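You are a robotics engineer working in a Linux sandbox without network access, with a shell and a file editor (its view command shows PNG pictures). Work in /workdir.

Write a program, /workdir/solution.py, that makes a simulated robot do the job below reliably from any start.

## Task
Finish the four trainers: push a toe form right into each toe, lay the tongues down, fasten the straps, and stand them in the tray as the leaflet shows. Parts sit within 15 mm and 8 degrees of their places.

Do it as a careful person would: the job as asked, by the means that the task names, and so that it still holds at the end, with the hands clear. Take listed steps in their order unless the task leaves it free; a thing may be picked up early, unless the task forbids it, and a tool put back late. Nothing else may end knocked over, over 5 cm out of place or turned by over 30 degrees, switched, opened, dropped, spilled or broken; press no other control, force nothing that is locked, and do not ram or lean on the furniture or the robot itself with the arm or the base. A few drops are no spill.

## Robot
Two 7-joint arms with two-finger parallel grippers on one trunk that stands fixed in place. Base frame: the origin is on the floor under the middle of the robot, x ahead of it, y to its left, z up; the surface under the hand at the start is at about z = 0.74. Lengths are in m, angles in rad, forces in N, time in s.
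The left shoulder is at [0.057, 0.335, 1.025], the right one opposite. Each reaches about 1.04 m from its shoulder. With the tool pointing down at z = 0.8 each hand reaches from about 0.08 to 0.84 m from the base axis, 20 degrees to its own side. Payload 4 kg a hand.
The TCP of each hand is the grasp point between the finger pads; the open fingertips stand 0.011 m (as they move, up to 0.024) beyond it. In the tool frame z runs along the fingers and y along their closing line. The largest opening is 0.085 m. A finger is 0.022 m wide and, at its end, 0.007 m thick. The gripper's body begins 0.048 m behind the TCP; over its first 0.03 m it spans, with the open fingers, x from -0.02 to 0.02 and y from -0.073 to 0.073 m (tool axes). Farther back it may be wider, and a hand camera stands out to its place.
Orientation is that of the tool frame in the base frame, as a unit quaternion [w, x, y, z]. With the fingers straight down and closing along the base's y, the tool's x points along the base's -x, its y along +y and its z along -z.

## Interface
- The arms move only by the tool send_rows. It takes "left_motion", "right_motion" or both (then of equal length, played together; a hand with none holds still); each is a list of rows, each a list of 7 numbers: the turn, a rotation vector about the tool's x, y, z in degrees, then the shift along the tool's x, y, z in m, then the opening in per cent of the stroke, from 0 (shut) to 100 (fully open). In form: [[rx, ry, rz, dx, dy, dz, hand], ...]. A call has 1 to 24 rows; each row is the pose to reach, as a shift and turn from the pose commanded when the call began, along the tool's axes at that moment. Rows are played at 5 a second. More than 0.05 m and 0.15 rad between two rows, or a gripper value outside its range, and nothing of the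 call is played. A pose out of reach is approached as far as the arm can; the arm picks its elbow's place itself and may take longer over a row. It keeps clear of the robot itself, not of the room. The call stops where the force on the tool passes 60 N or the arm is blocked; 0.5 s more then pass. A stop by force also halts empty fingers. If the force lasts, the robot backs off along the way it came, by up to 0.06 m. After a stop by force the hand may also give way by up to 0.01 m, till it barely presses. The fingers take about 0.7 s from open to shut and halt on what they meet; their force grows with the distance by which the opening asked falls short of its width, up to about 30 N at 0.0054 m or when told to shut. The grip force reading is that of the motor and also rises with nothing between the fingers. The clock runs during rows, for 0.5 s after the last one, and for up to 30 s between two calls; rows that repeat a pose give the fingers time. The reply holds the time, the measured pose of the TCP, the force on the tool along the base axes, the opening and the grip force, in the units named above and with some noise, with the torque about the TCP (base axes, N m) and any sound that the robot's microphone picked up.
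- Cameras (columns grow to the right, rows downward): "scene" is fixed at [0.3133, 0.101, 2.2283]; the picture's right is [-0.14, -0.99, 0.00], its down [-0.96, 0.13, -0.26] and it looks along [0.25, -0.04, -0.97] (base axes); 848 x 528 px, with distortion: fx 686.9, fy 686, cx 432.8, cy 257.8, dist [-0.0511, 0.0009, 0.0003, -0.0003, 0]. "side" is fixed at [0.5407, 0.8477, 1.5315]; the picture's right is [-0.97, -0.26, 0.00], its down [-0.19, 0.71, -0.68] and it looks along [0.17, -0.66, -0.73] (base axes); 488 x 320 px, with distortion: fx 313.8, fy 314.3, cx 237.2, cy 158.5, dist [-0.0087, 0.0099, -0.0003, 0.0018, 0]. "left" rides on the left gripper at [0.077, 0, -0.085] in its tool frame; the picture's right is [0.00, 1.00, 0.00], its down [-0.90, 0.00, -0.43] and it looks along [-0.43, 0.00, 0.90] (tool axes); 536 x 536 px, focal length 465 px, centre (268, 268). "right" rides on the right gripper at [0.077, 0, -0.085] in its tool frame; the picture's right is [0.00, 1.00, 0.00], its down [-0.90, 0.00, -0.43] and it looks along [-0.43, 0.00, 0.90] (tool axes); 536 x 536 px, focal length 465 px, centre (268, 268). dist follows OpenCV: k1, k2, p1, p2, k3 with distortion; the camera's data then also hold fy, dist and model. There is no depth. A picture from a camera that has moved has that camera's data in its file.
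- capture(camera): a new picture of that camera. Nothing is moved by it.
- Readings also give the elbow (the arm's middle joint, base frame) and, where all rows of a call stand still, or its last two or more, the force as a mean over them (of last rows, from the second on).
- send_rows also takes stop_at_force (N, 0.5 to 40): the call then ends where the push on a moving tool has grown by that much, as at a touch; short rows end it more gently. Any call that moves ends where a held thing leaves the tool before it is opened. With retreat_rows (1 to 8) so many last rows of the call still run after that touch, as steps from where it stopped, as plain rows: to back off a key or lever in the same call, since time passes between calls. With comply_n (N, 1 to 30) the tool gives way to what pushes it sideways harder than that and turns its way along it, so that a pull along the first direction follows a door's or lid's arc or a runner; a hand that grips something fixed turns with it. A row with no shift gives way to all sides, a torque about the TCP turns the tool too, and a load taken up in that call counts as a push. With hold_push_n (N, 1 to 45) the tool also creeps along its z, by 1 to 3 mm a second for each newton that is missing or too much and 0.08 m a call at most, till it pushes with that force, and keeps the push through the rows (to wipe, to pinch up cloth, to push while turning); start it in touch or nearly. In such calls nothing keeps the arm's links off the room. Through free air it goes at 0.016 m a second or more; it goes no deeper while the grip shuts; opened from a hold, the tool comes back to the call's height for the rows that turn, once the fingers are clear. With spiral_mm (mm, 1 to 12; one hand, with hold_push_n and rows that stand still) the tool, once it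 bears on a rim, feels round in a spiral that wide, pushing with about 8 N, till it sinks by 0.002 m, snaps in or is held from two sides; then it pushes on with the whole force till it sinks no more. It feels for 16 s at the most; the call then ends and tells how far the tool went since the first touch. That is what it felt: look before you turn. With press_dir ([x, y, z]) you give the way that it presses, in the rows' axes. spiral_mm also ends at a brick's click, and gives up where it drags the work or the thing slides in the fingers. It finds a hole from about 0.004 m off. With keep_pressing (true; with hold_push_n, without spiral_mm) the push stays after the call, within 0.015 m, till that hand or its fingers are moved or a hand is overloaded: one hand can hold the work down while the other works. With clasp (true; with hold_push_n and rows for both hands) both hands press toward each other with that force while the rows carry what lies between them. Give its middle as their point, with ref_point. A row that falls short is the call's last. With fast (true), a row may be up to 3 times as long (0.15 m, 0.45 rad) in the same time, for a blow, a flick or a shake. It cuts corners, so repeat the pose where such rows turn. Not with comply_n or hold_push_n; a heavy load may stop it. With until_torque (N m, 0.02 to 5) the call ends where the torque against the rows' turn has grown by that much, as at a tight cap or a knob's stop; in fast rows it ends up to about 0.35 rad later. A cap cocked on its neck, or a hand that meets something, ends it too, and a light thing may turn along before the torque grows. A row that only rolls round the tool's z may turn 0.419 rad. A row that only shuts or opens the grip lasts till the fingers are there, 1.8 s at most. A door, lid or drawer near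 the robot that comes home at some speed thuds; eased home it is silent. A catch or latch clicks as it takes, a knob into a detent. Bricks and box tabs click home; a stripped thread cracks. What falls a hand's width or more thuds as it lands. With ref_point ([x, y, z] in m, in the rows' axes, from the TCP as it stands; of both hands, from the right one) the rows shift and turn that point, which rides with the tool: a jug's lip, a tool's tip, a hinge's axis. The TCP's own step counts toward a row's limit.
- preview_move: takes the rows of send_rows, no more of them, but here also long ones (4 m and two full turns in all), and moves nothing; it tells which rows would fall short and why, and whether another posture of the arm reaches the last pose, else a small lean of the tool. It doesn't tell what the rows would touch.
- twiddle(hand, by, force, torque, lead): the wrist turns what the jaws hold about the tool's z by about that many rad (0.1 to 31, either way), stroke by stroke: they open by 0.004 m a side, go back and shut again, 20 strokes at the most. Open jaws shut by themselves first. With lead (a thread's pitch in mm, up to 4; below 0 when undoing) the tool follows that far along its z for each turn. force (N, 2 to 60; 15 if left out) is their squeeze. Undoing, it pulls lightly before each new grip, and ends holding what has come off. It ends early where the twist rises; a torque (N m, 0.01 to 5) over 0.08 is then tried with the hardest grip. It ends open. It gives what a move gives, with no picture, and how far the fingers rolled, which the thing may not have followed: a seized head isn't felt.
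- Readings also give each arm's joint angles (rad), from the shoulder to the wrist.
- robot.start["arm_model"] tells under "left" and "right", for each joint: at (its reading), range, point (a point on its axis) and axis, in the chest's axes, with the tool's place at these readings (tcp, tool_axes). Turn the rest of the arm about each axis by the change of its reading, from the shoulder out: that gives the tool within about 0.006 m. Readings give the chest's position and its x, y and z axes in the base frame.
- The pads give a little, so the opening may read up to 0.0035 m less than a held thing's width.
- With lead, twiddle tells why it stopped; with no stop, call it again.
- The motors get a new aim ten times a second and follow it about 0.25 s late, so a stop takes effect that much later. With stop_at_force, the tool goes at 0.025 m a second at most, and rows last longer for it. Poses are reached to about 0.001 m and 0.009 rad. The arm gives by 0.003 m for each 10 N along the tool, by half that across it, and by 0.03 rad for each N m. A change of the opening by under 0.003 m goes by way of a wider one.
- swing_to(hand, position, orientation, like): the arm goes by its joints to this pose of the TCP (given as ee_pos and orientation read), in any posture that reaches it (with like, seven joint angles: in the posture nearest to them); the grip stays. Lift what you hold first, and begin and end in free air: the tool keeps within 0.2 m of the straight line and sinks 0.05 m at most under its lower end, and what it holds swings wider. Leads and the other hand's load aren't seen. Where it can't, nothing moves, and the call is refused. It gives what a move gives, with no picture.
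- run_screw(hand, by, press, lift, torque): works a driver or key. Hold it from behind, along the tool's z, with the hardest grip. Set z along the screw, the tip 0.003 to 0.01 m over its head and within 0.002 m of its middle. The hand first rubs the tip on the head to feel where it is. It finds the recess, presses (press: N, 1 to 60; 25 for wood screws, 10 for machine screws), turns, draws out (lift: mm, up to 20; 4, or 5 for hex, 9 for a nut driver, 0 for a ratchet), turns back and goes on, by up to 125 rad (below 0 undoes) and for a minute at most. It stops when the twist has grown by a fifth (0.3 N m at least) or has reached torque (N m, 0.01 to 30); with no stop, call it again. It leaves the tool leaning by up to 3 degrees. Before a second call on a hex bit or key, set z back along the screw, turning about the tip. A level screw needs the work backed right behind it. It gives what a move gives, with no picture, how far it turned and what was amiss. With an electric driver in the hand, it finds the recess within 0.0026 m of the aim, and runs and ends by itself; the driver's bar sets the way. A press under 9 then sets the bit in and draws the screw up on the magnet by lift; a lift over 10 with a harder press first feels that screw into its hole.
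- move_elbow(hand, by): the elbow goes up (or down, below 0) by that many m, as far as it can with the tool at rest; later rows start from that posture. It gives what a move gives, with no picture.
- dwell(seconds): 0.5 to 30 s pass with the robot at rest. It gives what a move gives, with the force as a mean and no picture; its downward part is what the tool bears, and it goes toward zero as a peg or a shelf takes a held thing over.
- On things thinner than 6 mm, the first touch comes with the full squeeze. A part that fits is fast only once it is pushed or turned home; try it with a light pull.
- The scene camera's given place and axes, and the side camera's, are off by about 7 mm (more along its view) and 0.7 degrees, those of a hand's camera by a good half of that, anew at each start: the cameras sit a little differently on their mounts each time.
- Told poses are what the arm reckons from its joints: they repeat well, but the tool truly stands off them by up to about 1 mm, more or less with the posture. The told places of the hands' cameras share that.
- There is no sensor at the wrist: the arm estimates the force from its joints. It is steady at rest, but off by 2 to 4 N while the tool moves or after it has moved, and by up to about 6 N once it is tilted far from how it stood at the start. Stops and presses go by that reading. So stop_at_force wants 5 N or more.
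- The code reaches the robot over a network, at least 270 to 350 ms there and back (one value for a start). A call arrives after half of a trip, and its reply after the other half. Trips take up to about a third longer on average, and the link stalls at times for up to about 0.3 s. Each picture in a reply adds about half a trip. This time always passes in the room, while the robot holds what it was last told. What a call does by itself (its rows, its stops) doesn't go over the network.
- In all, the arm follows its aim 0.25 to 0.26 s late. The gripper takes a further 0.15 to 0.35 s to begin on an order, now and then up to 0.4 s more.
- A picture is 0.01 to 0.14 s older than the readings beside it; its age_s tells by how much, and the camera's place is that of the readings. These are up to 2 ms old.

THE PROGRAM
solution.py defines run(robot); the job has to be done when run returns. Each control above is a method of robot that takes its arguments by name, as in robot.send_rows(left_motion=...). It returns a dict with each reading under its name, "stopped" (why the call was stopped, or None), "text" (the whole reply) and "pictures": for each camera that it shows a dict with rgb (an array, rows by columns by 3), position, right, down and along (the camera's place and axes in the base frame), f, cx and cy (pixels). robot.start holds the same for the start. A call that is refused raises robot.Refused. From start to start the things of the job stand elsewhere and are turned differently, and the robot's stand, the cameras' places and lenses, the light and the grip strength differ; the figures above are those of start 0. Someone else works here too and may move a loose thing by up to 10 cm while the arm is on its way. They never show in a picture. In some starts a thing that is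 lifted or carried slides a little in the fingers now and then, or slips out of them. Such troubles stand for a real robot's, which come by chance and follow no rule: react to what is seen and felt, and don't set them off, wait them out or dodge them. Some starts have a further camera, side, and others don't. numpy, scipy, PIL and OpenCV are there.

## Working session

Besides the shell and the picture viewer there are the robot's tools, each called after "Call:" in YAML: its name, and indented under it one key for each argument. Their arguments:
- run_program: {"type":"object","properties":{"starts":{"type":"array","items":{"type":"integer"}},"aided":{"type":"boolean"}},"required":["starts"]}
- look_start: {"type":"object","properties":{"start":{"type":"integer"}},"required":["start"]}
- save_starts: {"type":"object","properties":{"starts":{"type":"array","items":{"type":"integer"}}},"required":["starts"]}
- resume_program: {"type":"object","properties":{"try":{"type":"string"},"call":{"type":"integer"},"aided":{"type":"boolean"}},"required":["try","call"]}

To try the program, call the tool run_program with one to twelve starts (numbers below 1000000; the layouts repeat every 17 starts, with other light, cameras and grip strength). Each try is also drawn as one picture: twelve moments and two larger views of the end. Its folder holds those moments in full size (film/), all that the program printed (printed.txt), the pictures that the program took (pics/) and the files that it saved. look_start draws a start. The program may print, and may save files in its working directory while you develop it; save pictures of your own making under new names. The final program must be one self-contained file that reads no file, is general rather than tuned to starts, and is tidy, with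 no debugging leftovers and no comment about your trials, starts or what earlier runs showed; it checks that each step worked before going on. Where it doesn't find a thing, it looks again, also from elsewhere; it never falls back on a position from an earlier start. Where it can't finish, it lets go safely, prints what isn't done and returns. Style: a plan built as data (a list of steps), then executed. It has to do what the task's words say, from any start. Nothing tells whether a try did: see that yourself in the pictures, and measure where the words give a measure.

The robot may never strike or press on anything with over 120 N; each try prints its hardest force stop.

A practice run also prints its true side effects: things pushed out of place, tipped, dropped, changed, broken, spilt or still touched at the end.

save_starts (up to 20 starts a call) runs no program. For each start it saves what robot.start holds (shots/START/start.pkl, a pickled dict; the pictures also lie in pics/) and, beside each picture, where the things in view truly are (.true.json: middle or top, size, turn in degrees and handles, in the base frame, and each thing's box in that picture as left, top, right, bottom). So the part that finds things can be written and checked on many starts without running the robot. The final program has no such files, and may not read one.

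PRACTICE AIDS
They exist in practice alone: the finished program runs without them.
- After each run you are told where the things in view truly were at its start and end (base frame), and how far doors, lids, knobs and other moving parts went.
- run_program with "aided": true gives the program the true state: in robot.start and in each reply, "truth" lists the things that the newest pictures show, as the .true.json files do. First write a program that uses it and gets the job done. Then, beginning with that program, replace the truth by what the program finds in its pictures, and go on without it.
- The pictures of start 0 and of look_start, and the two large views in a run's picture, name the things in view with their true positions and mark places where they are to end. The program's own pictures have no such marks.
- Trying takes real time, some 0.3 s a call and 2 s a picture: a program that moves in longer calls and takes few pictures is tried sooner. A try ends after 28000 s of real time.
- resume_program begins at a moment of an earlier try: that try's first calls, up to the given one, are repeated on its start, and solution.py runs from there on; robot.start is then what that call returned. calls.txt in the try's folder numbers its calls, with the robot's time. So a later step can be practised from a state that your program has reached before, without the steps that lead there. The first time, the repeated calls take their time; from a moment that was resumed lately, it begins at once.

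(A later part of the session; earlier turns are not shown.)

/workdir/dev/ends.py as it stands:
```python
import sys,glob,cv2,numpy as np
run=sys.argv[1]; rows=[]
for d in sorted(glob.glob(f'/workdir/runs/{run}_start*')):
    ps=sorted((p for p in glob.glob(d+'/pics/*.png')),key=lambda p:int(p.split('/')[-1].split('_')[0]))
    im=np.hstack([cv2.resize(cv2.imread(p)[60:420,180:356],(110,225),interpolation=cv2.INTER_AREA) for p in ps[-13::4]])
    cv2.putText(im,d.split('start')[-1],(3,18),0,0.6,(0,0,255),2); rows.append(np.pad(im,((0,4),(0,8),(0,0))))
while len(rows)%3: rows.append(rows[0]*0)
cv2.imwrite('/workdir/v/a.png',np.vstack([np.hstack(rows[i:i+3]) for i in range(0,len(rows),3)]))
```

Call:
run_program:
  starts: [203,204,205,206,207,208,209,210,211,212]

```text
start 203: the program ran to its end; ended at 1398 s after 583 calls; force stops 0; side effects: none; picture: runs/052_start203/film.png
truly, at the start (base frame, m): pair tray middle [0.693, 0.068, 0.752], turned -91.0 degrees; blue left trainer middle [0.684, 0.372, 0.793], turned -87.0 degrees; toe form middle [0.951, 0.55, 0.76], turned -120.0 degrees; blue right trainer middle [0.681, 0.554, 0.793], turned -56.0 degrees; toe form middle [0.883, 0.306, 0.76], turned 171.0 degrees; green left trainer middle [0.686, -0.38, 0.793], turned -78.0 degrees; toe form middle [0.939, -0.192, 0.76], turned -19.0 degrees; green right trainer middle [0.712, -0.242, 0.793], turned -88.0 degrees; toe form middle [0.979, -0.389, 0.76], turned 134.0 degrees; blue left strap end middle [0.691, 0.295, 0.88], turned to 68.8 degrees (shut 0.0, open 70.0); blue left inner collar middle [0.651, 0.342, 0.812], turned to -0.0 degrees (shut 0.0, open 28.0); blue left outer collar middle [0.647, 0.399, 0.812], turned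 to -0.0 degrees (shut 0.0, open 28.0); blue left strap middle [0.69, 0.313, 0.824], turned to 86.0 degrees (shut 0.0, open 88.0); blue left tongue middle [0.707, 0.374, 0.845], turned to 60.0 degrees (shut 0.0, open 75.0); green right strap end middle [0.713, -0.165, 0.88], turned to 68.8 degrees (shut 0.0, open 70.0); blue right outer collar middle [0.669, 0.51, 0.812], turned to -0.0 degrees (shut 0.0, open 28.0)
truly, at the end (base frame, m): pair tray middle [0.693, 0.068, 0.752], turned -91.0 degrees; blue left trainer middle [0.694, 0.226, 0.798], turned -90.0 degrees; toe form middle [0.744, 0.224, 0.788], turned -89.0 degrees; blue right trainer middle [0.694, 0.121, 0.798], turned -90.0 degrees; toe form middle [0.744, 0.122, 0.788], turned -93.0 degrees; green left trainer middle [0.689, 0.017, 0.798], turned -91.0 degrees; toe form middle [0.74, 0.014, 0.788], turned -90.0 degrees; green right trainer middle [0.69, -0.086, 0.798], turned -90.0 degrees; toe form middle [0.74, -0.085, 0.788], turned -92.0 degrees; blue left outer collar middle [0.659, 0.255, 0.817], turned to -0.0 degrees (shut 0.0, open 28.0); blue left inner collar middle [0.659, 0.198, 0.817], turned to -0.0 degrees (shut 0.0, open 28.0); blue left tongue middle [0.689, 0.226, 0.825], turned to -0.0 degrees (shut 0.0, open 75.0); blue left strap end middle [0.697, 0.258, 0.816], turned to -0.0 degrees (shut 0.0, open 70.0); blue left strap middle [0.696, 0.208, 0.83], turned to -0.0 degrees (shut 0.0, open 88.0); blue right inner collar middle [0.659, 0.149, 0.817], turned to -0.0 degrees (shut 0.0, open 28.0); green right outer collar middle [0.655, -0.115, 0.817], turned to -0.0 degrees (shut 0.0, open 28.0)
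truly, parts that move: blue left strap end turns from 0 (shut) to 70 (open) degrees: 68.8 at the start, -0 to 69.2 on the way, -0 at the end; blue left inner collar turns from 0 (shut) to 28 (open) degrees: -0 at the start, -0 to 11.7 on the way, -0 at the end; blue left outer collar turns from 0 (shut) to 28 (open) degrees: -0 at the start, -0 to 10 on the way, -0 at the end; blue left strap turns from 0 (shut) to 88 (open) degrees: 86 at the start, -0 to 86.5 on the way, -0 at the end; blue left tongue turns from 0 (shut) to 75 (open) degrees: 60 at the start, -0 to 62.9 on the way, -0 at the end; green right strap end turns from 0 (shut) to 70 (open) degrees: 68.8 at the start, -0 to 69.5 on the way, -0 at the end; blue right outer collar turns from 0 (shut) to 28 (open) degrees: -0 at the start, -0 to 10.7 on the way, -0 at the end; green left outer collar turns from 0 (shut) to 28 (open) degrees: -0 at the start, -0 to 10.3 on the way, -0 at the end

start 204: the program ran to its end; ended at 1401 s after 584 calls; force stops 0; side effects: none; picture: runs/052_start204/film.png
truly, at the start (base frame, m): pair tray middle [0.652, 0.069, 0.752], turned -90.0 degrees; blue left trainer middle [0.635, 0.392, 0.793], turned -86.0 degrees; toe form middle [0.886, 0.482, 0.76], turned -112.0 degrees; blue right trainer middle [0.674, 0.538, 0.793], turned -93.0 degrees; toe form middle [0.879, 0.346, 0.76], turned 72.0 degrees; green left trainer middle [0.643, -0.373, 0.793], turned -89.0 degrees; toe form middle [0.835, -0.153, 0.76], turned -2.0 degrees; green right trainer middle [0.665, -0.233, 0.793], turned -90.0 degrees; toe form middle [0.904, -0.32, 0.76], turned 4.0 degrees; blue left strap end middle [0.643, 0.315, 0.88], turned to 68.8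 degrees (shut 0.0, open 70.0); blue left inner collar middle [0.602, 0.362, 0.812], turned to -0.0 degrees (shut 0.0, open 28.0); blue left strap middle [0.641, 0.332, 0.824], turned to 86.0 degrees (shut 0.0, open 88.0); blue left tongue middle [0.659, 0.394, 0.845], turned to 60.0 degrees (shut 0.0, open 75.0); blue left outer collar middle [0.599, 0.419, 0.812], turned to -0.0 degrees (shut 0.0, open 28.0); green right strap end middle [0.668, -0.156, 0.88], turned to 68.8 degrees (shut 0.0, open 70.0); green right inner collar middle [0.63, -0.205, 0.812], turned to -0.0 degrees (shut 0.0, open 28.0)
truly, at the end (base frame, m): pair tray middle [0.652, 0.069, 0.752], turned -90.0 degrees; blue left trainer middle [0.651, 0.225, 0.798], turned -90.0 degrees; toe form middle [0.702, 0.223, 0.788], turned -88.0 degrees; blue right trainer middle [0.653, 0.121, 0.798], turned -91.0 degrees; toe form middle [0.703, 0.122, 0.788], turned -92.0 degrees; green left trainer middle [0.651, 0.016, 0.798], turned -91.0 degrees; toe form middle [0.703, 0.013, 0.788], turned -89.0 degrees; green right trainer middle [0.65, -0.086, 0.798], turned -90.0 degrees; toe form middle [0.702, -0.085, 0.788], turned -91.0 degrees; blue left outer collar middle [0.617, 0.254, 0.817], turned to -0.0 degrees (shut 0.0, open 28.0); blue left inner collar middle [0.617, 0.197, 0.817], turned to -0.0 degrees (shut 0.0, open 28.0); blue left tongue middle [0.647, 0.225, 0.825], turned to -0.0 degrees (shut 0.0, open 75.0); blue left strap end middle [0.654, 0.257, 0.816], turned to -0.0 degrees (shut 0.0, open 70.0); blue left strap middle [0.654, 0.208, 0.83], turned to -0.0 degrees (shut 0.0, open 88.0); blue right inner collar middle [0.618, 0.149, 0.817], turned to -0.0 degrees (shut 0.0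, open 28.0); blue right strap middle [0.655, 0.138, 0.83], turned to -0.0 degrees (shut 0.0, open 88.0)
truly, parts that move: blue left strap end turns from 0 (shut) to 70 (open) degrees: 68.8 at the start, -0 to 69.3 on the way, -0 at the end; blue left inner collar turns from 0 (shut) to 28 (open) degrees: -0 at the start, -0 to 12.3 on the way, -0 at the end; blue left strap turns from 0 (shut) to 88 (open) degrees: 86 at the start, -0 to 86.6 on the way, -0 at the end; blue left tongue turns from 0 (shut) to 75 (open) degrees: 60 at the start, -0 to 61.5 on the way, -0 at the end; blue left outer collar turns from 0 (shut) to 28 (open) degrees: -0 at the start, -0 to 10 on the way, -0 at the end; green right strap end turns from 0 (shut) to 70 (open) degrees: 68.8 at the start, -0 to 70.4 on the way, -0 at the end; green right inner collar turns from 0 (shut) to 28 (open) degrees: -0 at the start, -0 to 11.7 on the way, -0 at the end; green left strap end turns from 0 (shut) to 70 (open) degrees: 68.8 at the start, -0 to 69.2 on the way, -0 at the end

start 205: the program ran to its end; ended at 1380 s after 598 calls; force stops 0; side effects: none; picture: runs/052_start205/film.png
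truly, at the start (base frame, m): pair tray middle [0.701, 0.094, 0.752], turned -90.0 degrees; blue left trainer middle [0.72, 0.372, 0.793], turned -90.0 degrees; toe form middle [0.903, 0.505, 0.76], turned -29.0 degrees; blue right trainer middle [0.707, 0.56, 0.793], turned -49.0 degrees; toe form middle [0.909, 0.247, 0.76], turned -178.0 degrees; green left trainer middle [0.682, -0.365, 0.793], turned -78.0 degrees; toe form middle [0.887, -0.142, 0.76], turned 0.0 degrees; green right trainer middle [0.693, -0.192, 0.793], turned -86.0 degrees; toe form middle [1.007, -0.321, 0.76], turned -75.0 degrees; blue left strap end middle [0.722, 0.294, 0.88], turned to 68.8 degrees (shut 0.0, open 70.0); green right strap end middle [0.69, -0.114, 0.88], turned to 68.8 degrees (shut 0.0, open 70.0); blue left inner collar middle [0.685, 0.344, 0.812], turned to -0.0 degrees (shut 0.0, open 28.0); blue left strap middle [0.722, 0.312, 0.824], turned to 86.0 degrees (shut 0.0, open 88.0); green right inner collar middle [0.656, -0.167, 0.812], turned to -0.0 degrees (shut 0.0, open 28.0); green right outer collar middle [0.66, -0.223, 0.812], turned to -0.0 degrees (shut 0.0, open 28.0); green right strap middle [0.691, -0.132, 0.824], turned to 86.0 degrees (shut 0.0, open 88.0)
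truly, at the end (base frame, m): pair tray middle [0.701, 0.094, 0.752], turned -90.0 degrees; blue left trainer middle [0.7, 0.249, 0.798], turned -90.0 degrees; toe form middle [0.751, 0.15, 0.788], turned -92.0 degrees; blue right trainer middle [0.701, 0.148, 0.798], turned -89.0 degrees; toe form middle [0.75, 0.247, 0.788], turned -86.0 degrees; green left trainer middle [0.701, 0.04, 0.798], turned -90.0 degrees; toe form middle [0.753, -0.06, 0.788], turned -91.0 degrees; green right trainer middle [0.702, -0.062, 0.798], turned -90.0 degrees; toe form middle [0.752, 0.039, 0.788], turned -89.0 degrees; blue left outer collar middle [0.666, 0.278, 0.817], turned to -0.0 degrees (shut 0.0, open 28.0); blue left inner collar middle [0.666, 0.221, 0.817], turned to -0.0 degrees (shut 0.0, open 28.0); blue left tongue middle [0.696, 0.25, 0.825], turned to -0.0 degrees (shut 0.0, open 75.0); blue left strap middle [0.703, 0.232, 0.83], turned to -0.0 degrees (shut 0.0, open 88.0); blue left strap end middle [0.703, 0.281, 0.816], turned to -0.0 degrees (shut 0.0, open 70.0); blue right inner collar middle [0.665, 0.175, 0.817], turned to -0.0 degrees (shut 0.0, open 28.0); blue right strap middle [0.703, 0.166, 0.83], turned to -0.0 degrees (shut 0.0, open 88.0)
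truly, parts that move: blue left strap end turns from 0 (shut) to 70 (open) degrees: 68.8 at the start, -0 to 69.8 on the way, -0 at the end; green right strap end turns from 0 (shut) to 70 (open) degrees: 68.8 at the start, -0 to 69.1 on the way, -0 at the end; blue left inner collar turns from 0 (shut) to 28 (open) degrees: -0 at the start, -0 to 12.6 on the way, -0 at the end; blue left strap turns from 0 (shut) to 88 (open) degrees: 86 at the start, -0 to 87.2 on the way, -0 at the end; green right inner collar turns from 0 (shut) to 28 (open) degrees: -0 at the start, -0 to 12.8 on the way, -0 at the end; green right outer collar turns from 0 (shut) to 28 (open) degrees: -0 at the start, -0 to 10.5 on the way, -0 at the end; green right strap turns from 0 (shut) to 88 (open) degrees: 86 at the start, -0 to 86.3 on the way, -0 at the end; green left outer collar turns from 0 (shut) to 28 (open) degrees: -0 at the start, -0 to 10.7 on the way, -0 at the end

start 206: the program ran to its end; ended at 1281 s after 538 calls; force stops 0; side effects: none; picture: runs/052_start206/film.png
truly, at the start (base frame, m): pair tray middle [0.651, 0.089, 0.752], turned -91.0 degrees; blue left trainer middle [0.661, 0.386, 0.793], turned -87.0 degrees; toe form middle [0.848, 0.585, 0.76], turned -87.0 degrees; blue right trainer middle [0.646, 0.547, 0.793], turned -110.0 degrees; toe form middle [0.845, 0.326, 0.76], turned 178.0 degrees; green left trainer middle [0.655, -0.377, 0.793], turned -68.0 degrees; toe form middle [0.85, -0.162, 0.76], turned -3.0 degrees; green right trainer middle [0.637, -0.209, 0.793], turned -97.0 degrees; toe form middle [0.969, -0.263, 0.76], turned -88.0 degrees; blue left strap end middle [0.667, 0.309, 0.88], turned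 to 68.8 degrees (shut 0.0, open 70.0); blue left inner collar middle [0.627, 0.357, 0.812], turned to -0.0 degrees (shut 0.0, open 28.0); green right strap end middle [0.65, -0.133, 0.88], turned to 68.8 degrees (shut 0.0, open 70.0); blue left outer collar middle [0.624, 0.414, 0.812], turned to -0.0 degrees (shut 0.0, open 28.0); blue left tongue middle [0.684, 0.388, 0.845], turned to 60.0 degrees (shut 0.0, open 75.0); blue left strap middle [0.666, 0.327, 0.824], turned to 86.0 degrees (shut 0.0, open 88.0); green right inner collar middle [0.606, -0.177, 0.812], turned to -0.0 degrees (shut 0.0, open 28.0)
truly, at the end (base frame, m): pair tray middle [0.651, 0.089, 0.752], turned -91.0 degrees; blue left trainer middle [0.653, 0.244, 0.798], turned -90.0 degrees; toe form middle [0.702, 0.138, 0.788], turned -92.0 degrees; blue right trainer middle [0.651, 0.139, 0.798], turned -92.0 degrees; toe form middle [0.704, 0.242, 0.788], turned -89.0 degrees; green left trainer middle [0.649, 0.037, 0.798], turned -91.0 degrees; toe form middle [0.698, -0.064, 0.788], turned -92.0 degrees; green right trainer middle [0.647, -0.065, 0.798], turned -91.0 degrees; toe form middle [0.7, 0.036, 0.788], turned -89.0 degrees; blue left outer collar middle [0.619, 0.274, 0.817], turned to -0.0 degrees (shut 0.0, open 28.0); blue left inner collar middle [0.619, 0.217, 0.817], turned to -0.0 degrees (shut 0.0, open 28.0); blue left tongue middle [0.649, 0.245, 0.825], turned to -0.0 degrees (shut 0.0, open 75.0); blue left strap middle [0.656, 0.227, 0.83], turned to -0.0 degrees (shut 0.0, open 88.0); blue left strap end middle [0.657, 0.277, 0.816], turned to -0.0 degrees (shut 0.0, open 70.0); blue right inner collar middle [0.617, 0.168, 0.817], turned to -0.0 degrees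 (shut 0.0, open 28.0); blue right strap middle [0.655, 0.157, 0.83], turned to -0.0 degrees (shut 0.0, open 88.0)
truly, parts that move: blue left strap end turns from 0 (shut) to 70 (open) degrees: 68.8 at the start, -0 to 69.5 on the way, -0 at the end; blue left inner collar turns from 0 (shut) to 28 (open) degrees: -0 at the start, -0 to 13 on the way, -0 at the end; green right strap end turns from 0 (shut) to 70 (open) degrees: 68.8 at the start, -0 to 69.3 on the way, -0 at the end; blue left outer collar turns from 0 (shut) to 28 (open) degrees: -0 at the start, -0 to 10.3 on the way, -0 at the end; blue left tongue turns from 0 (shut) to 75 (open) degrees: 60 at the start, -0 to 61.1 on the way, -0 at the end; blue left strap turns from 0 (shut) to 88 (open) degrees: 86 at the start, -0 to 86.8 on the way, -0 at the end; green right inner collar turns from 0 (shut) to 28 (open) degrees: -0 at the start, -0 to 11.2 on the way, -0 at the end; blue right outer collar turns from 0 (shut) to 28 (open) degrees: -0 at the start, -0 to 10.9 on the way, -0 at the end

start 207: the program ran to its end; ended at 1325 s after 561 calls; force stops 0; side effects: none; picture: runs/052_start207/film.png
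truly, at the start (base frame, m): pair tray middle [0.661, 0.083, 0.752], turned -90.0 degrees; blue left trainer middle [0.648, 0.397, 0.793], turned -86.0 degrees; toe form middle [0.966, 0.453, 0.76], turned 133.0 degrees; blue right trainer middle [0.628, 0.585, 0.793], turned -73.0 degrees; toe form middle [0.891, 0.305, 0.76], turned -169.0 degrees; green left trainer middle [0.642, -0.363, 0.793], turned -97.0 degrees; toe form middle [0.851, -0.193, 0.76], turned -1.0 degrees; green right trainer middle [0.643, -0.199, 0.793], turned -94.0 degrees; toe form middle [0.886, -0.339, 0.76], turned 127.0 degrees; blue left strap end middle [0.657, 0.32, 0.88], turned to 68.8 degrees (shut 0.0, open 70.0); blue left inner collar middle [0.616, 0.367, 0.812], turned to -0.0 degrees (shut 0.0, open 28.0); blue left strap middle [0.655, 0.338, 0.824], turned to 86.0 degrees (shut 0.0, open 88.0); green right strap end middle [0.651, -0.122, 0.88], turned to 68.8 degrees (shut 0.0, open 70.0); green right inner collar middle [0.61, -0.169, 0.812], turned to -0.0 degrees (shut 0.0, open 28.0); blue left tongue middle [0.672, 0.399, 0.845], turned to 60.0 degrees (shut 0.0, open 75.0); blue left outer collar middle [0.612, 0.423, 0.812], turned to -0.0 degrees (shut 0.0, open 28.0)
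truly, at the end (base frame, m): pair tray middle [0.661, 0.083, 0.752], turned -90.0 degrees; blue left trainer middle [0.659, 0.239, 0.798], turned -90.0 degrees; toe form middle [0.708, 0.137, 0.788], turned -91.0 degrees; blue right trainer middle [0.658, 0.135, 0.798], turned -89.0 degrees; toe form middle [0.71, 0.238, 0.788], turned -88.0 degrees; green left trainer middle [0.662, 0.032, 0.798], turned -90.0 degrees; toe form middle [0.717, -0.07, 0.788], turned -87.0 degrees; green right trainer middle [0.664, -0.071, 0.798], turned -90.0 degrees; toe form middle [0.713, 0.031, 0.788], turned -88.0 degrees; blue left outer collar middle [0.624, 0.268, 0.817], turned to -0.0 degrees (shut 0.0, open 28.0); blue left inner collar middle [0.625, 0.211, 0.817], turned to -0.0 degrees (shut 0.0, open 28.0); blue left tongue middle [0.654, 0.24, 0.825], turned to -0.0 degrees (shut 0.0, open 75.0); blue left strap end middle [0.662, 0.271, 0.816], turned to -0.0 degrees (shut 0.0, open 70.0); blue left strap middle [0.662, 0.222, 0.83], turned to -0.0 degrees (shut 0.0, open 88.0); blue right inner collar middle [0.622, 0.162, 0.817], turned to -0.0 degrees (shut 0.0, open 28.0); blue right strap middle [0.66, 0.153, 0.83], turned to -0.0 degrees (shut 0.0, open 88.0)
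truly, parts that move: blue left strap end turns from 0 (shut) to 70 (open) degrees: 68.8 at the start, -0 to 69.6 on the way, -0 at the end; blue left inner collar turns from 0 (shut) to 28 (open) degrees: -0 at the start, -0 to 11.3 on the way, -0 at the end; blue left strap turns from 0 (shut) to 88 (open) degrees: 86 at the start, -0 to 87 on the way, -0 at the end; green right strap end turns from 0 (shut) to 70 (open) degrees: 68.8 at the start, -0 to 69.4 on the way, -0 at the end; green right inner collar turns from 0 (shut) to 28 (open) degrees: -0 at the start, -0 to 11.3 on the way, -0 at the end; blue left tongue turns from 0 (shut) to 75 (open) degrees: 60 at the start, -0 to 62.6 on the way, -0 at the end; blue left outer collar turns from 0 (shut) to 28 (open) degrees: -0 at the start, -0 to 10.5 on the way, -0 at the end; green left strap end turns from 0 (shut) to 70 (open) degrees: 68.8 at the start, -0 to 69.6 on the way, -0 at the end
toe form in the green right trainer: the form is not where it was

start 208: the program ran to its end; ended at 1434 s after 598 calls; force stops 0; side effects: none; picture: runs/052_start208/film.png
truly, at the start (base frame, m): pair tray middle [0.692, 0.079, 0.752], turned -89.0 degrees; blue left trainer middle [0.701, 0.37, 0.793], turned -88.0 degrees; toe form middle [0.997, 0.506, 0.76], turned -60.0 degrees; blue right trainer middle [0.686, 0.579, 0.793], turned -35.0 degrees; toe form middle [0.877, 0.318, 0.76], turned 177.0 degrees; green left trainer middle [0.719, -0.328, 0.793], turned -88.0 degrees; toe form middle [0.889, -0.22, 0.76], turned -4.0 degrees; green right trainer middle [0.692, -0.217, 0.793], turned -88.0 degrees; toe form middle [0.937, -0.386, 0.76], turned 119.0 degrees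; blue left strap end middle [0.707, 0.293, 0.88], turned to 68.8 degrees (shut 0.0, open 70.0); blue left inner collar middle [0.667, 0.341, 0.812], turned to -0.0 degrees (shut 0.0, open 28.0); blue left strap middle [0.706, 0.311, 0.824], turned to 86.0 degrees (shut 0.0, open 88.0); blue left outer collar middle [0.665, 0.398, 0.812], turned to -0.0 degrees (shut 0.0, open 28.0); green right strap end middle [0.693, -0.139, 0.88], turned to 68.8 degrees (shut 0.0, open 70.0); blue left tongue middle [0.725, 0.372, 0.845], turned to 60.0 degrees (shut 0.0, open 75.0); green right inner collar middle [0.657, -0.19, 0.812], turned to -0.0 degrees (shut 0.0, open 28.0)
truly, at the end (base frame, m): pair tray middle [0.692, 0.079, 0.752], turned -89.0 degrees; blue left trainer middle [0.689, 0.235, 0.798], turned -89.0 degrees; toe form middle [0.742, 0.134, 0.788], turned -87.0 degrees; blue right trainer middle [0.689, 0.131, 0.798], turned -89.0 degrees; toe form middle [0.74, 0.234, 0.788], turned -88.0 degrees; green left trainer middle [0.692, 0.027, 0.798], turned -89.0 degrees; toe form middle [0.746, -0.073, 0.788], turned -90.0 degrees; green right trainer middle [0.695, -0.075, 0.798], turned -89.0 degrees; toe form middle [0.743, 0.027, 0.788], turned -88.0 degrees; blue left outer collar middle [0.654, 0.264, 0.817], turned to -0.0 degrees (shut 0.0, open 28.0); blue left inner collar middle [0.655, 0.207, 0.817], turned to -0.0 degrees (shut 0.0, open 28.0); blue left tongue middle [0.684, 0.235, 0.825], turned to -0.0 degrees (shut 0.0, open 75.0); blue left strap end middle [0.692, 0.267, 0.816], turned to -0.0 degrees (shut 0.0, open 70.0); blue left strap middle [0.692, 0.218, 0.83], turned to -0.0 degrees (shut 0.0, open 88.0); blue right inner collar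 middle [0.654, 0.158, 0.817], turned to -0.0 degrees (shut 0.0, open 28.0); blue right strap middle [0.691, 0.148, 0.83], turned to -0.0 degrees (shut 0.0, open 88.0)
truly, parts that move: blue left strap end turns from 0 (shut) to 70 (open) degrees: 68.8 at the start, -0 to 69.3 on the way, -0 at the end; blue left inner collar turns from 0 (shut) to 28 (open) degrees: -0 at the start, -0 to 11.3 on the way, -0 at the end; blue left strap turns from 0 (shut) to 88 (open) degrees: 86 at the start, -0 to 86.7 on the way, -0 at the end; blue left outer collar turns from 0 (shut) to 28 (open) degrees: -0 at the start, -0 to 10.7 on the way, -0 at the end; green right strap end turns from 0 (shut) to 70 (open) degrees: 68.8 at the start, -0 to 69.3 on the way, -0 at the end; blue left tongue turns from 0 (shut) to 75 (open) degrees: 60 at the start, -0 to 62.2 on the way, -0 at the end; green right inner collar turns from 0 (shut) to 28 (open) degrees: -0 at the start, -0 to 12.3 on the way, -0 at the end; green left strap end turns from 0 (shut) to 70 (open) degrees: 68.8 at the start, -0 to 69.3 on the way, -0 at the end

start 209: the program ran to its end; ended at 1515 s after 647 calls; force stops 0; side effects: none; picture: runs/052_start209/film.png
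truly, at the start (base frame, m): pair tray middle [0.714, 0.081, 0.752], turned -89.0 degrees; blue left trainer middle [0.696, 0.363, 0.793], turned -86.0 degrees; toe form middle [0.977, 0.515, 0.76], turned -78.0 degrees; blue right trainer middle [0.679, 0.488, 0.793], turned -91.0 degrees; toe form middle [0.891, 0.302, 0.76], turned -179.0 degrees; green left trainer middle [0.697, -0.377, 0.793], turned -110.0 degrees; toe form middle [0.879, -0.202, 0.76], turned -4.0 degrees; green right trainer middle [0.689, -0.22, 0.793], turned -96.0 degrees; toe form middle [0.914, -0.356, 0.76], turned 147.0 degrees; blue left strap end middle [0.704, 0.286, 0.88], turned to 68.8 degrees (shut 0.0, open 70.0); blue left inner collar middle [0.663, 0.332, 0.812], turned to -0.0 degrees (shut 0.0, open 28.0); blue left strap middle [0.703, 0.304, 0.824], turned to 86.0 degrees (shut 0.0, open 88.0); green right strap end middle [0.7, -0.144, 0.88], turned to 68.8 degrees (shut 0.0, open 70.0); blue left outer collar middle [0.659, 0.389, 0.812], turned to -0.0 degrees (shut 0.0, open 28.0); green right inner collar middle [0.657, -0.189, 0.812], turned to -0.0 degrees (shut 0.0, open 28.0); blue left tongue middle [0.719, 0.365, 0.845], turned to 60.0 degrees (shut 0.0, open 75.0)
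truly, at the end (base frame, m): pair tray middle [0.714, 0.081, 0.752], turned -89.0 degrees; blue left trainer middle [0.712, 0.237, 0.798], turned -90.0 degrees; toe form middle [0.764, 0.137, 0.788], turned -91.0 degrees; blue right trainer middle [0.713, 0.134, 0.798], turned -89.0 degrees; toe form middle [0.763, 0.235, 0.788], turned -89.0 degrees; green left trainer middle [0.713, 0.03, 0.798], turned -90.0 degrees; toe form middle [0.765, 0.027, 0.788], turned -91.0 degrees; green right trainer middle [0.715, -0.073, 0.798], turned -90.0 degrees; toe form middle [0.766, -0.072, 0.788], turned -90.0 degrees; blue left outer collar middle [0.677, 0.266, 0.817], turned to -0.0 degrees (shut 0.0, open 28.0); blue left inner collar middle [0.677, 0.209, 0.817], turned to -0.0 degrees (shut 0.0, open 28.0); blue left tongue middle [0.707, 0.238, 0.825], turned to -0.0 degrees (shut 0.0, open 75.0); blue left strap end middle [0.715, 0.269, 0.816], turned to -0.0 degrees (shut 0.0, open 70.0); blue left strap middle [0.714, 0.22, 0.83], turned to -0.0 degrees (shut 0.0, open 88.0); blue right inner collar middle [0.678, 0.162, 0.817], turned to -0.0 degrees (shut 0.0, open 28.0); blue right strap middle [0.715, 0.152, 0.83], turned to -0.0 degrees (shut 0.0, open 88.0)
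truly, parts that move: blue left strap end turns from 0 (shut) to 70 (open) degrees: 68.8 at the start, -0 to 69.2 on the way, -0 at the end; blue left inner collar turns from 0 (shut) to 28 (open) degrees: -0 at the start, -0 to 10.9 on the way, -0 at the end; blue left strap turns from 0 (shut) to 88 (open) degrees: 86 at the start, -0 to 86.5 on the way, -0 at the end; green right strap end turns from 0 (shut) to 70 (open) degrees: 68.8 at the start, -0 to 69.4 on the way, -0 at the end; blue left outer collar turns from 0 (shut) to 28 (open) degrees: -0 at the start, -0 to 10.3 on the way, -0 at the end; green right inner collar turns from 0 (shut) to 28 (open) degrees: -0 at the start, -0 to 12.2 on the way, -0 at the end; blue left tongue turns from 0 (shut) to 75 (open) degrees: 60 at the start, -0 to 61.8 on the way, -0 at the end; green left strap end turns from 0 (shut) to 70 (open) degrees: 68.8 at the start, -0 to 69.2 on the way, -0 at the end
toe form in the blue left trainer: the left hand did not arrive: stopped in row 11 (left hand): the held thing left the tool; the commanded pose is now the measured one
toe form in the blue left trainer: the left hand did not arrive: stopped in row 8 (left hand): the held thing left the tool; the commanded pose is now the measured one

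start 210: the program ran to its end; ended at 1466 s after 619 calls; force stops 0; side effects: none; picture: runs/052_start210/film.png
truly, at the start (base frame, m): pair tray middle [0.711, 0.089, 0.752], turned -91.0 degrees; blue left trainer middle [0.698, 0.365, 0.793], turned -90.0 degrees; toe form middle [0.905, 0.494, 0.76], turned 179.0 degrees; blue right trainer middle [0.71, 0.528, 0.793], turned -77.0 degrees; toe form middle [0.893, 0.297, 0.76], turned 179.0 degrees; green left trainer middle [0.685, -0.331, 0.793], turned -94.0 degrees; toe form middle [0.902, -0.191, 0.76], turned -101.0 degrees; green right trainer middle [0.679, -0.201, 0.793], turned -95.0 degrees; toe form middle [0.969, -0.318, 0.76], turned -8.0 degrees; green right strap end middle [0.689, -0.124, 0.88], turned to 68.8 degrees (shut 0.0, open 70.0); green right inner collar middle [0.646, -0.17, 0.812], turned to -0.0 degrees (shut 0.0, open 28.0); green right outer collar middle [0.642, -0.227, 0.812], turned to -0.0 degrees (shut 0.0, open 28.0); blue left strap end middle [0.702, 0.288, 0.88], turned to 68.8 degrees (shut 0.0, open 70.0); green right strap middle [0.687, -0.142, 0.824], turned to 86.0 degrees (shut 0.0, open 88.0); green right tongue middle [0.702, -0.204, 0.845], turned to 60.0 degrees (shut 0.0, open 75.0); green left outer collar middle [0.652, -0.3, 0.812], turned to -0.0 degrees (shut 0.0, open 28.0)
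truly, at the end (base frame, m): pair tray middle [0.711, 0.089, 0.752], turned -91.0 degrees; blue left trainer middle [0.712, 0.245, 0.798], turned -91.0 degrees; toe form middle [0.762, 0.144, 0.788], turned -89.0 degrees; blue right trainer middle [0.709, 0.143, 0.798], turned -91.0 degrees; toe form middle [0.763, 0.243, 0.788], turned -90.0 degrees; green left trainer middle [0.711, 0.036, 0.798], turned -91.0 degrees; toe form middle [0.762, 0.034, 0.788], turned -89.0 degrees; green right trainer middle [0.709, -0.066, 0.798], turned -91.0 degrees; toe form middle [0.759, -0.065, 0.788], turned -93.0 degrees; blue left outer collar middle [0.678, 0.274, 0.817], turned to -0.0 degrees (shut 0.0, open 28.0); blue left inner collar middle [0.677, 0.217, 0.817], turned to -0.0 degrees (shut 0.0, open 28.0); blue left tongue middle [0.708, 0.245, 0.825], turned to -0.0 degrees (shut 0.0, open 75.0); blue left strap middle [0.715, 0.227, 0.83], turned to -0.0 degrees (shut 0.0, open 88.0); blue left strap end middle [0.716, 0.277, 0.816], turned to -0.0 degrees (shut 0.0, open 70.0); blue right inner collar middle [0.675, 0.171, 0.817], turned to -0.0 degrees (shut 0.0, open 28.0); blue right strap middle [0.712, 0.16, 0.83], turned to -0.0 degrees (shut 0.0, open 88.0)
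truly, parts that move: green right strap end turns from 0 (shut) to 70 (open) degrees: 68.8 at the start, -0 to 69.5 on the way, -0 at the end; green right inner collar turns from 0 (shut) to 28 (open) degrees: -0 at the start, -0 to 12.2 on the way, -0 at the end; green right outer collar turns from 0 (shut) to 28 (open) degrees: -0 at the start, -0 to 10.6 on the way, -0 at the end; blue left strap end turns from 0 (shut) to 70 (open) degrees: 68.8 at the start, -0 to 69.5 on the way, -0 at the end; green right strap turns from 0 (shut) to 88 (open) degrees: 86 at the start, -0 to 86.9 on the way, -0 at the end; green right tongue turns from 0 (shut) to 75 (open) degrees: 60 at the start, -0 to 61.2 on the way, -0 at the end; green left outer collar turns from 0 (shut) to 28 (open) degrees: -0 at the start, -0 to 10.7 on the way, -0 at the end; green left strap end turns from 0 (shut) to 70 (open) degrees: 68.8 at the start, -0 to 69.4 on the way, -0 at the end

start 211: the program ran to its end; ended at 1492 s after 613 calls; force stops 0; side effects: none; picture: runs/052_start211/film.png
truly, at the start (base frame, m): pair tray middle [0.702, 0.077, 0.752], turned 92.0 degrees; blue left trainer middle [0.713, 0.369, 0.793], turned -86.0 degrees; toe form middle [1.005, 0.399, 0.76], turned -76.0 degrees; blue right trainer middle [0.698, 0.489, 0.793], turned -90.0 degrees; toe form middle [0.883, 0.368, 0.76], turned -179.0 degrees; green left trainer middle [0.673, -0.352, 0.793], turned -89.0 degrees; toe form middle [0.957, -0.19, 0.76], turned -85.0 degrees; green right trainer middle [0.706, -0.227, 0.793], turned -89.0 degrees; toe form middle [0.894, -0.353, 0.76], turned 23.0 degrees; green right strap end middle [0.708, -0.15, 0.88], turned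 to 68.8 degrees (shut 0.0, open 70.0); green right inner collar middle [0.67, -0.2, 0.812], turned to -0.0 degrees (shut 0.0, open 28.0); green right strap middle [0.707, -0.167, 0.824], turned to 86.0 degrees (shut 0.0, open 88.0); green right outer collar middle [0.672, -0.257, 0.812], turned to -0.0 degrees (shut 0.0, open 28.0); green right tongue middle [0.73, -0.227, 0.845], turned to 60.0 degrees (shut 0.0, open 75.0); green left outer collar middle [0.638, -0.323, 0.812], turned to -0.0 degrees (shut 0.0, open 28.0); green left tongue middle [0.697, -0.351, 0.845], turned to 60.0 degrees (shut 0.0, open 75.0)
truly, at the end (base frame, m): pair tray middle [0.702, 0.077, 0.752], turned 92.0 degrees; blue left trainer middle [0.707, -0.077, 0.798], turned 91.0 degrees; toe form middle [0.654, 0.021, 0.788], turned 90.0 degrees; blue right trainer middle [0.705, 0.024, 0.798], turned 92.0 degrees; toe form middle [0.656, -0.076, 0.788], turned 91.0 degrees; green left trainer middle [0.7, 0.13, 0.798], turned 91.0 degrees; toe form middle [0.65, 0.13, 0.788], turned 93.0 degrees; green right trainer middle [0.697, 0.232, 0.798], turned 92.0 degrees; toe form middle [0.647, 0.227, 0.788], turned 92.0 degrees; green right strap end middle [0.693, 0.265, 0.816], turned to -0.0 degrees (shut 0.0, open 70.0); green right strap middle [0.695, 0.215, 0.83], turned to -0.0 degrees (shut 0.0, open 88.0); green right tongue middle [0.702, 0.233, 0.825], turned to -0.0 degrees (shut 0.0, open 75.0); green right outer collar middle [0.731, 0.263, 0.817], turned to -0.0 degrees (shut 0.0, open 28.0); green left strap middle [0.697, 0.147, 0.83], turned to -0.0 degrees (shut 0.0, open 88.0); green right inner collar middle [0.733, 0.206, 0.817], turned to -0.0 degrees (shut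 0.0, open 28.0); green left tongue middle [0.705, 0.129, 0.825], turned to -0.0 degrees (shut 0.0, open 75.0)
truly, parts that move: green right strap end turns from 0 (shut) to 70 (open) degrees: 68.8 at the start, -0 to 69.3 on the way, -0 at the end; green right inner collar turns from 0 (shut) to 28 (open) degrees: -0 at the start, -0 to 12.2 on the way, -0 at the end; green right strap turns from 0 (shut) to 88 (open) degrees: 86 at the start, -0 to 86.7 on the way, -0 at the end; green right outer collar turns from 0 (shut) to 28 (open) degrees: -0 at the start, -0 to 10.8 on the way, -0 at the end; green right tongue turns from 0 (shut) to 75 (open) degrees: 60 at the start, -0 to 61.4 on the way, -0 at the end; green left outer collar turns from 0 (shut) to 28 (open) degrees: -0 at the start, -0 to 10.3 on the way, -0 at the end; green left tongue turns from 0 (shut) to 75 (open) degrees: 60 at the start, -0 to 61.8 on the way, -0 at the end; blue left strap end turns from 0 (shut) to 70 (open) degrees: 68.8 at the start, -0 to 69.1 on the way, -0 at the end

start 212: the program ran to its end; ended at 1464 s after 648 calls; force stops 0; side effects: none; picture: runs/052_start212/film.png
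truly, at the start (base frame, m): pair tray middle [0.717, 0.081, 0.752], turned -92.0 degrees; blue left trainer middle [0.678, 0.372, 0.793], turned -91.0 degrees; toe form middle [0.894, 0.494, 0.76], turned 103.0 degrees; blue right trainer middle [0.672, 0.544, 0.793], turned -49.0 degrees; toe form middle [0.948, 0.351, 0.76], turned 174.0 degrees; green left trainer middle [0.7, -0.359, 0.793], turned -67.0 degrees; toe form middle [0.9, -0.123, 0.76], turned -2.0 degrees; green right trainer middle [0.676, -0.2, 0.793], turned -92.0 degrees; toe form middle [0.965, -0.365, 0.76], turned -101.0 degrees; blue left strap end middle [0.68, 0.295, 0.88], turned to 68.8 degrees (shut 0.0, open 70.0); green right strap end middle [0.681, -0.123, 0.88], turned to 68.8 degrees (shut 0.0, open 70.0); green right inner collar middle [0.642, -0.171, 0.812], turned to -0.0 degrees (shut 0.0, open 28.0); blue left inner collar middle [0.643, 0.345, 0.812], turned to -0.0 degrees (shut 0.0, open 28.0); green right outer collar middle [0.64, -0.228, 0.812], turned to -0.0 degrees (shut 0.0, open 28.0); blue left outer collar middle [0.644, 0.402, 0.812], turned to -0.0 degrees (shut 0.0, open 28.0); green right tongue middle [0.699, -0.201, 0.845], turned to 60.0 degrees (shut 0.0, open 75.0)
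truly, at the end (base frame, m): pair tray middle [0.717, 0.081, 0.752], turned -92.0 degrees; blue left trainer middle [0.72, 0.236, 0.798], turned -91.0 degrees; toe form middle [0.773, 0.133, 0.788], turned -93.0 degrees; blue right trainer middle [0.722, 0.133, 0.798], turned -92.0 degrees; toe form middle [0.771, 0.233, 0.788], turned -90.0 degrees; green left trainer middle [0.712, 0.028, 0.798], turned -92.0 degrees; toe form middle [0.761, -0.075, 0.788], turned -93.0 degrees; green right trainer middle [0.711, -0.074, 0.798], turned -92.0 degrees; toe form middle [0.764, 0.025, 0.788], turned -92.0 degrees; blue left outer collar middle [0.686, 0.266, 0.817], turned to -0.0 degrees (shut 0.0, open 28.0); blue left inner collar middle [0.685, 0.209, 0.817], turned to -0.0 degrees (shut 0.0, open 28.0); blue left tongue middle [0.716, 0.236, 0.825], turned to -0.0 degrees (shut 0.0, open 75.0); blue left strap end middle [0.724, 0.268, 0.816], turned to -0.0 degrees (shut 0.0, open 70.0); blue left strap middle [0.723, 0.218, 0.83], turned to -0.0 degrees (shut 0.0, open 88.0); blue right inner collar middle [0.688, 0.162, 0.817], turned to -0.0 degrees (shut 0.0, open 28.0); blue right strap middle [0.725, 0.15, 0.83], turned to -0.0 degrees (shut 0.0, open 88.0)
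truly, parts that move: blue left strap end turns from 0 (shut) to 70 (open) degrees: 68.8 at the start, -0 to 70.4 on the way, -0 at the end; green right strap end turns from 0 (shut) to 70 (open) degrees: 68.8 at the start, -0 to 69.3 on the way, -0 at the end; green right inner collar turns from 0 (shut) to 28 (open) degrees: -0 at the start, -0 to 11.5 on the way, -0 at the end; blue left inner collar turns from 0 (shut) to 28 (open) degrees: -0 at the start, -0 to 13.9 on the way, -0 at the end; green right outer collar turns from 0 (shut) to 28 (open) degrees: -0 at the start, -0 to 10 on the way, -0 at the end; blue left outer collar turns from 0 (shut) to 28 (open) degrees: -0 at the start, -0 to 10.2 on the way, -0 at the end; green right tongue turns from 0 (shut) to 75 (open) degrees: 60 at the start, -0 to 66 on the way, -0 at the end; blue left strap turns from 0 (shut) to 88 (open) degrees: 86 at the start, -0 to 88 on the way, -0 at the end
toe form in the blue right trainer: the form is not where it was
toe form in the blue left trainer: the left hand did not arrive: stopped in row 7 (left hand): the held thing left the tool; the commanded pose is now the measured one
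toe form in the blue left trainer: the left hand did not arrive: stopped in row 18 (left hand): the held thing left the tool; the commanded pose is now the measured one
```

```bash
cd /workdir; python3 dev/ends.py 052; cmp solution.py solution_v16.py && echo same
```

```text
same
```

View /workdir/v/a.png

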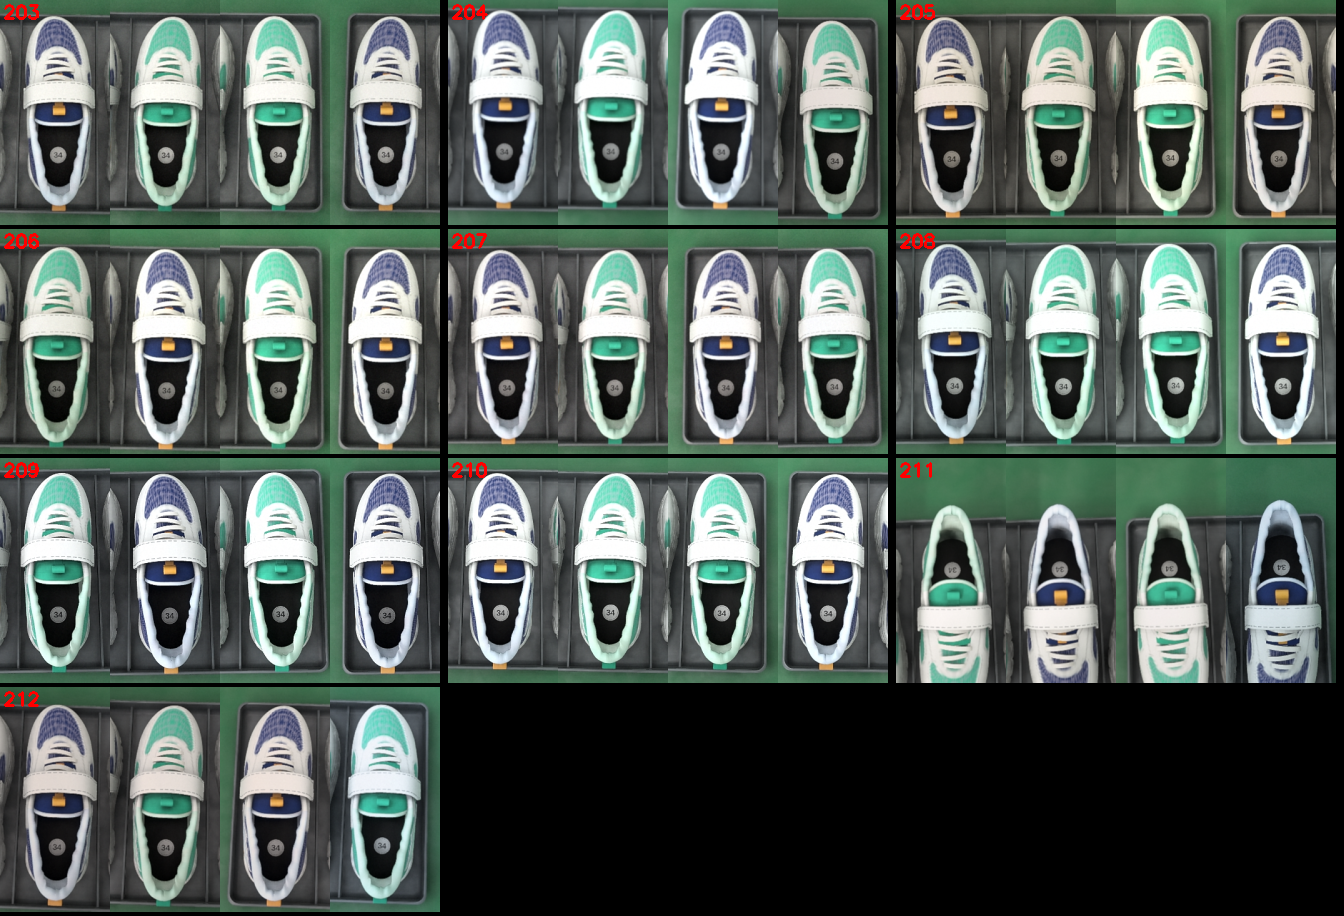

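```bash
cd /workdir; grep -n '#' solution.py | grep -v -- '-----' | cut -c1-170; echo; grep -n 'open(\|pickle\|imwrite\|truth\|np.load\|np.save\|print(\|sleep' solution.py
```

```text
172:# The air holes in a form's tail, from the middle of its sticker.
174:# Other ways for a form to lie than on its base; from its nose it settles on its base.
179:WAIST = 0.048  # the opening at which a form is held
180:RIM = 0.058  # the same for an upturned form
181:WAIST_HEIGHT = 0.016  # just under its shoulders, which keep it from sliding out
182:FORK = 0.038  # the opening that fits round a form's rear without squeezing it
183:FORM_SPREAD = 47  # mm from its middle at which a form bears on the table, on the whole
184:FORM_LINE = 1.5  # mm toward a shoe's inner side at which a form lies straight in the toe
185:HOME = 4.5  # mm short of the toe within which a form counts as pushed right in
235:    shortfall: float = math.inf  # mm by which it is short of the toe
236:    skew: float = 0.0  # mm by which its tail lies left of the middle
237:    lie: str = "flat"  # or "perched" on the collars, "standing" between them, or "rolled" over
243:    side: int  # where the strap is hinged: +1 (its left) on a right shoe, -1 on a left shoe
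271:    tries: int = 0  # since it was last carried as planned
333:# For each kind of patch in a thing's outline: how well each class of pixel speaks for it.
588:        allowance[thing.colour] = 0.35  # the tongue or a form may cover much of the toe
835:REST_OFFSET = np.array([0.38, 0, 0.07])  # of an idle hand from its shoulder
951:        self.load = self.grip = None  # the held thing, posed in the tool frame, and how it is held
952:        self.trail = []  # the poses passed since the fingers last took hold
1046:WALL_GAP = 0.012  # beyond the table's sides everything counts as wall
1049:STRAP_GIVE = mm(0, 0, 0, 4, 0, 0)  # the hand's sides may brush the strap of the shoe they work on
1056:    work: Thing = None  # what the fingers, but not the rest of the hand, may touch
1057:    load: Thing = None  # what is carried clear of everything, posed in the tool frame
1283:    tool: np.ndarray  # in the thing's frame
1286:    squeeze: float  # by how much less than that width the fingers are asked for
1318:# Only a form that is held from behind can be led nose first into a shoe, or be turned over.
1614:# The leaflet's order of the bays, from the left as seen from the heel side.
1625:        self.missing = set()  # things that were not where they were last seen
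1626:        self.fruitless = []  # motions that did not do their work in the present step
1741:# The spot on each kind of thing that a camera is aimed at, and from what height over the table.
1754:        self.stalls = Counter()  # tries in a row that did not bring the form on in each shoe
1755:        self.seats = {}  # how the form sat in each shoe before the last try at it
1756:        self.doubts = []  # poses that a glance rejected; a thing found there again lies askew
1757:        self.tray_home = None  # where the tray was first found
1761:    # Getting about
1801:    # Looking
1904:    # Holding things
1937:    # Toe forms
2171:            if form.tries < 6 or form.tries % 3:  # else it resists the grips and gets a push
2199:    # Work on a shoe
2257:    # Moving shoes

2440:            print(f"{step.words}: {setback}")
2456:            print(f"not done: {step.words}, and what comes after it for that trainer")
2458:        print(f"not done: the whole job, since {setback}")
```

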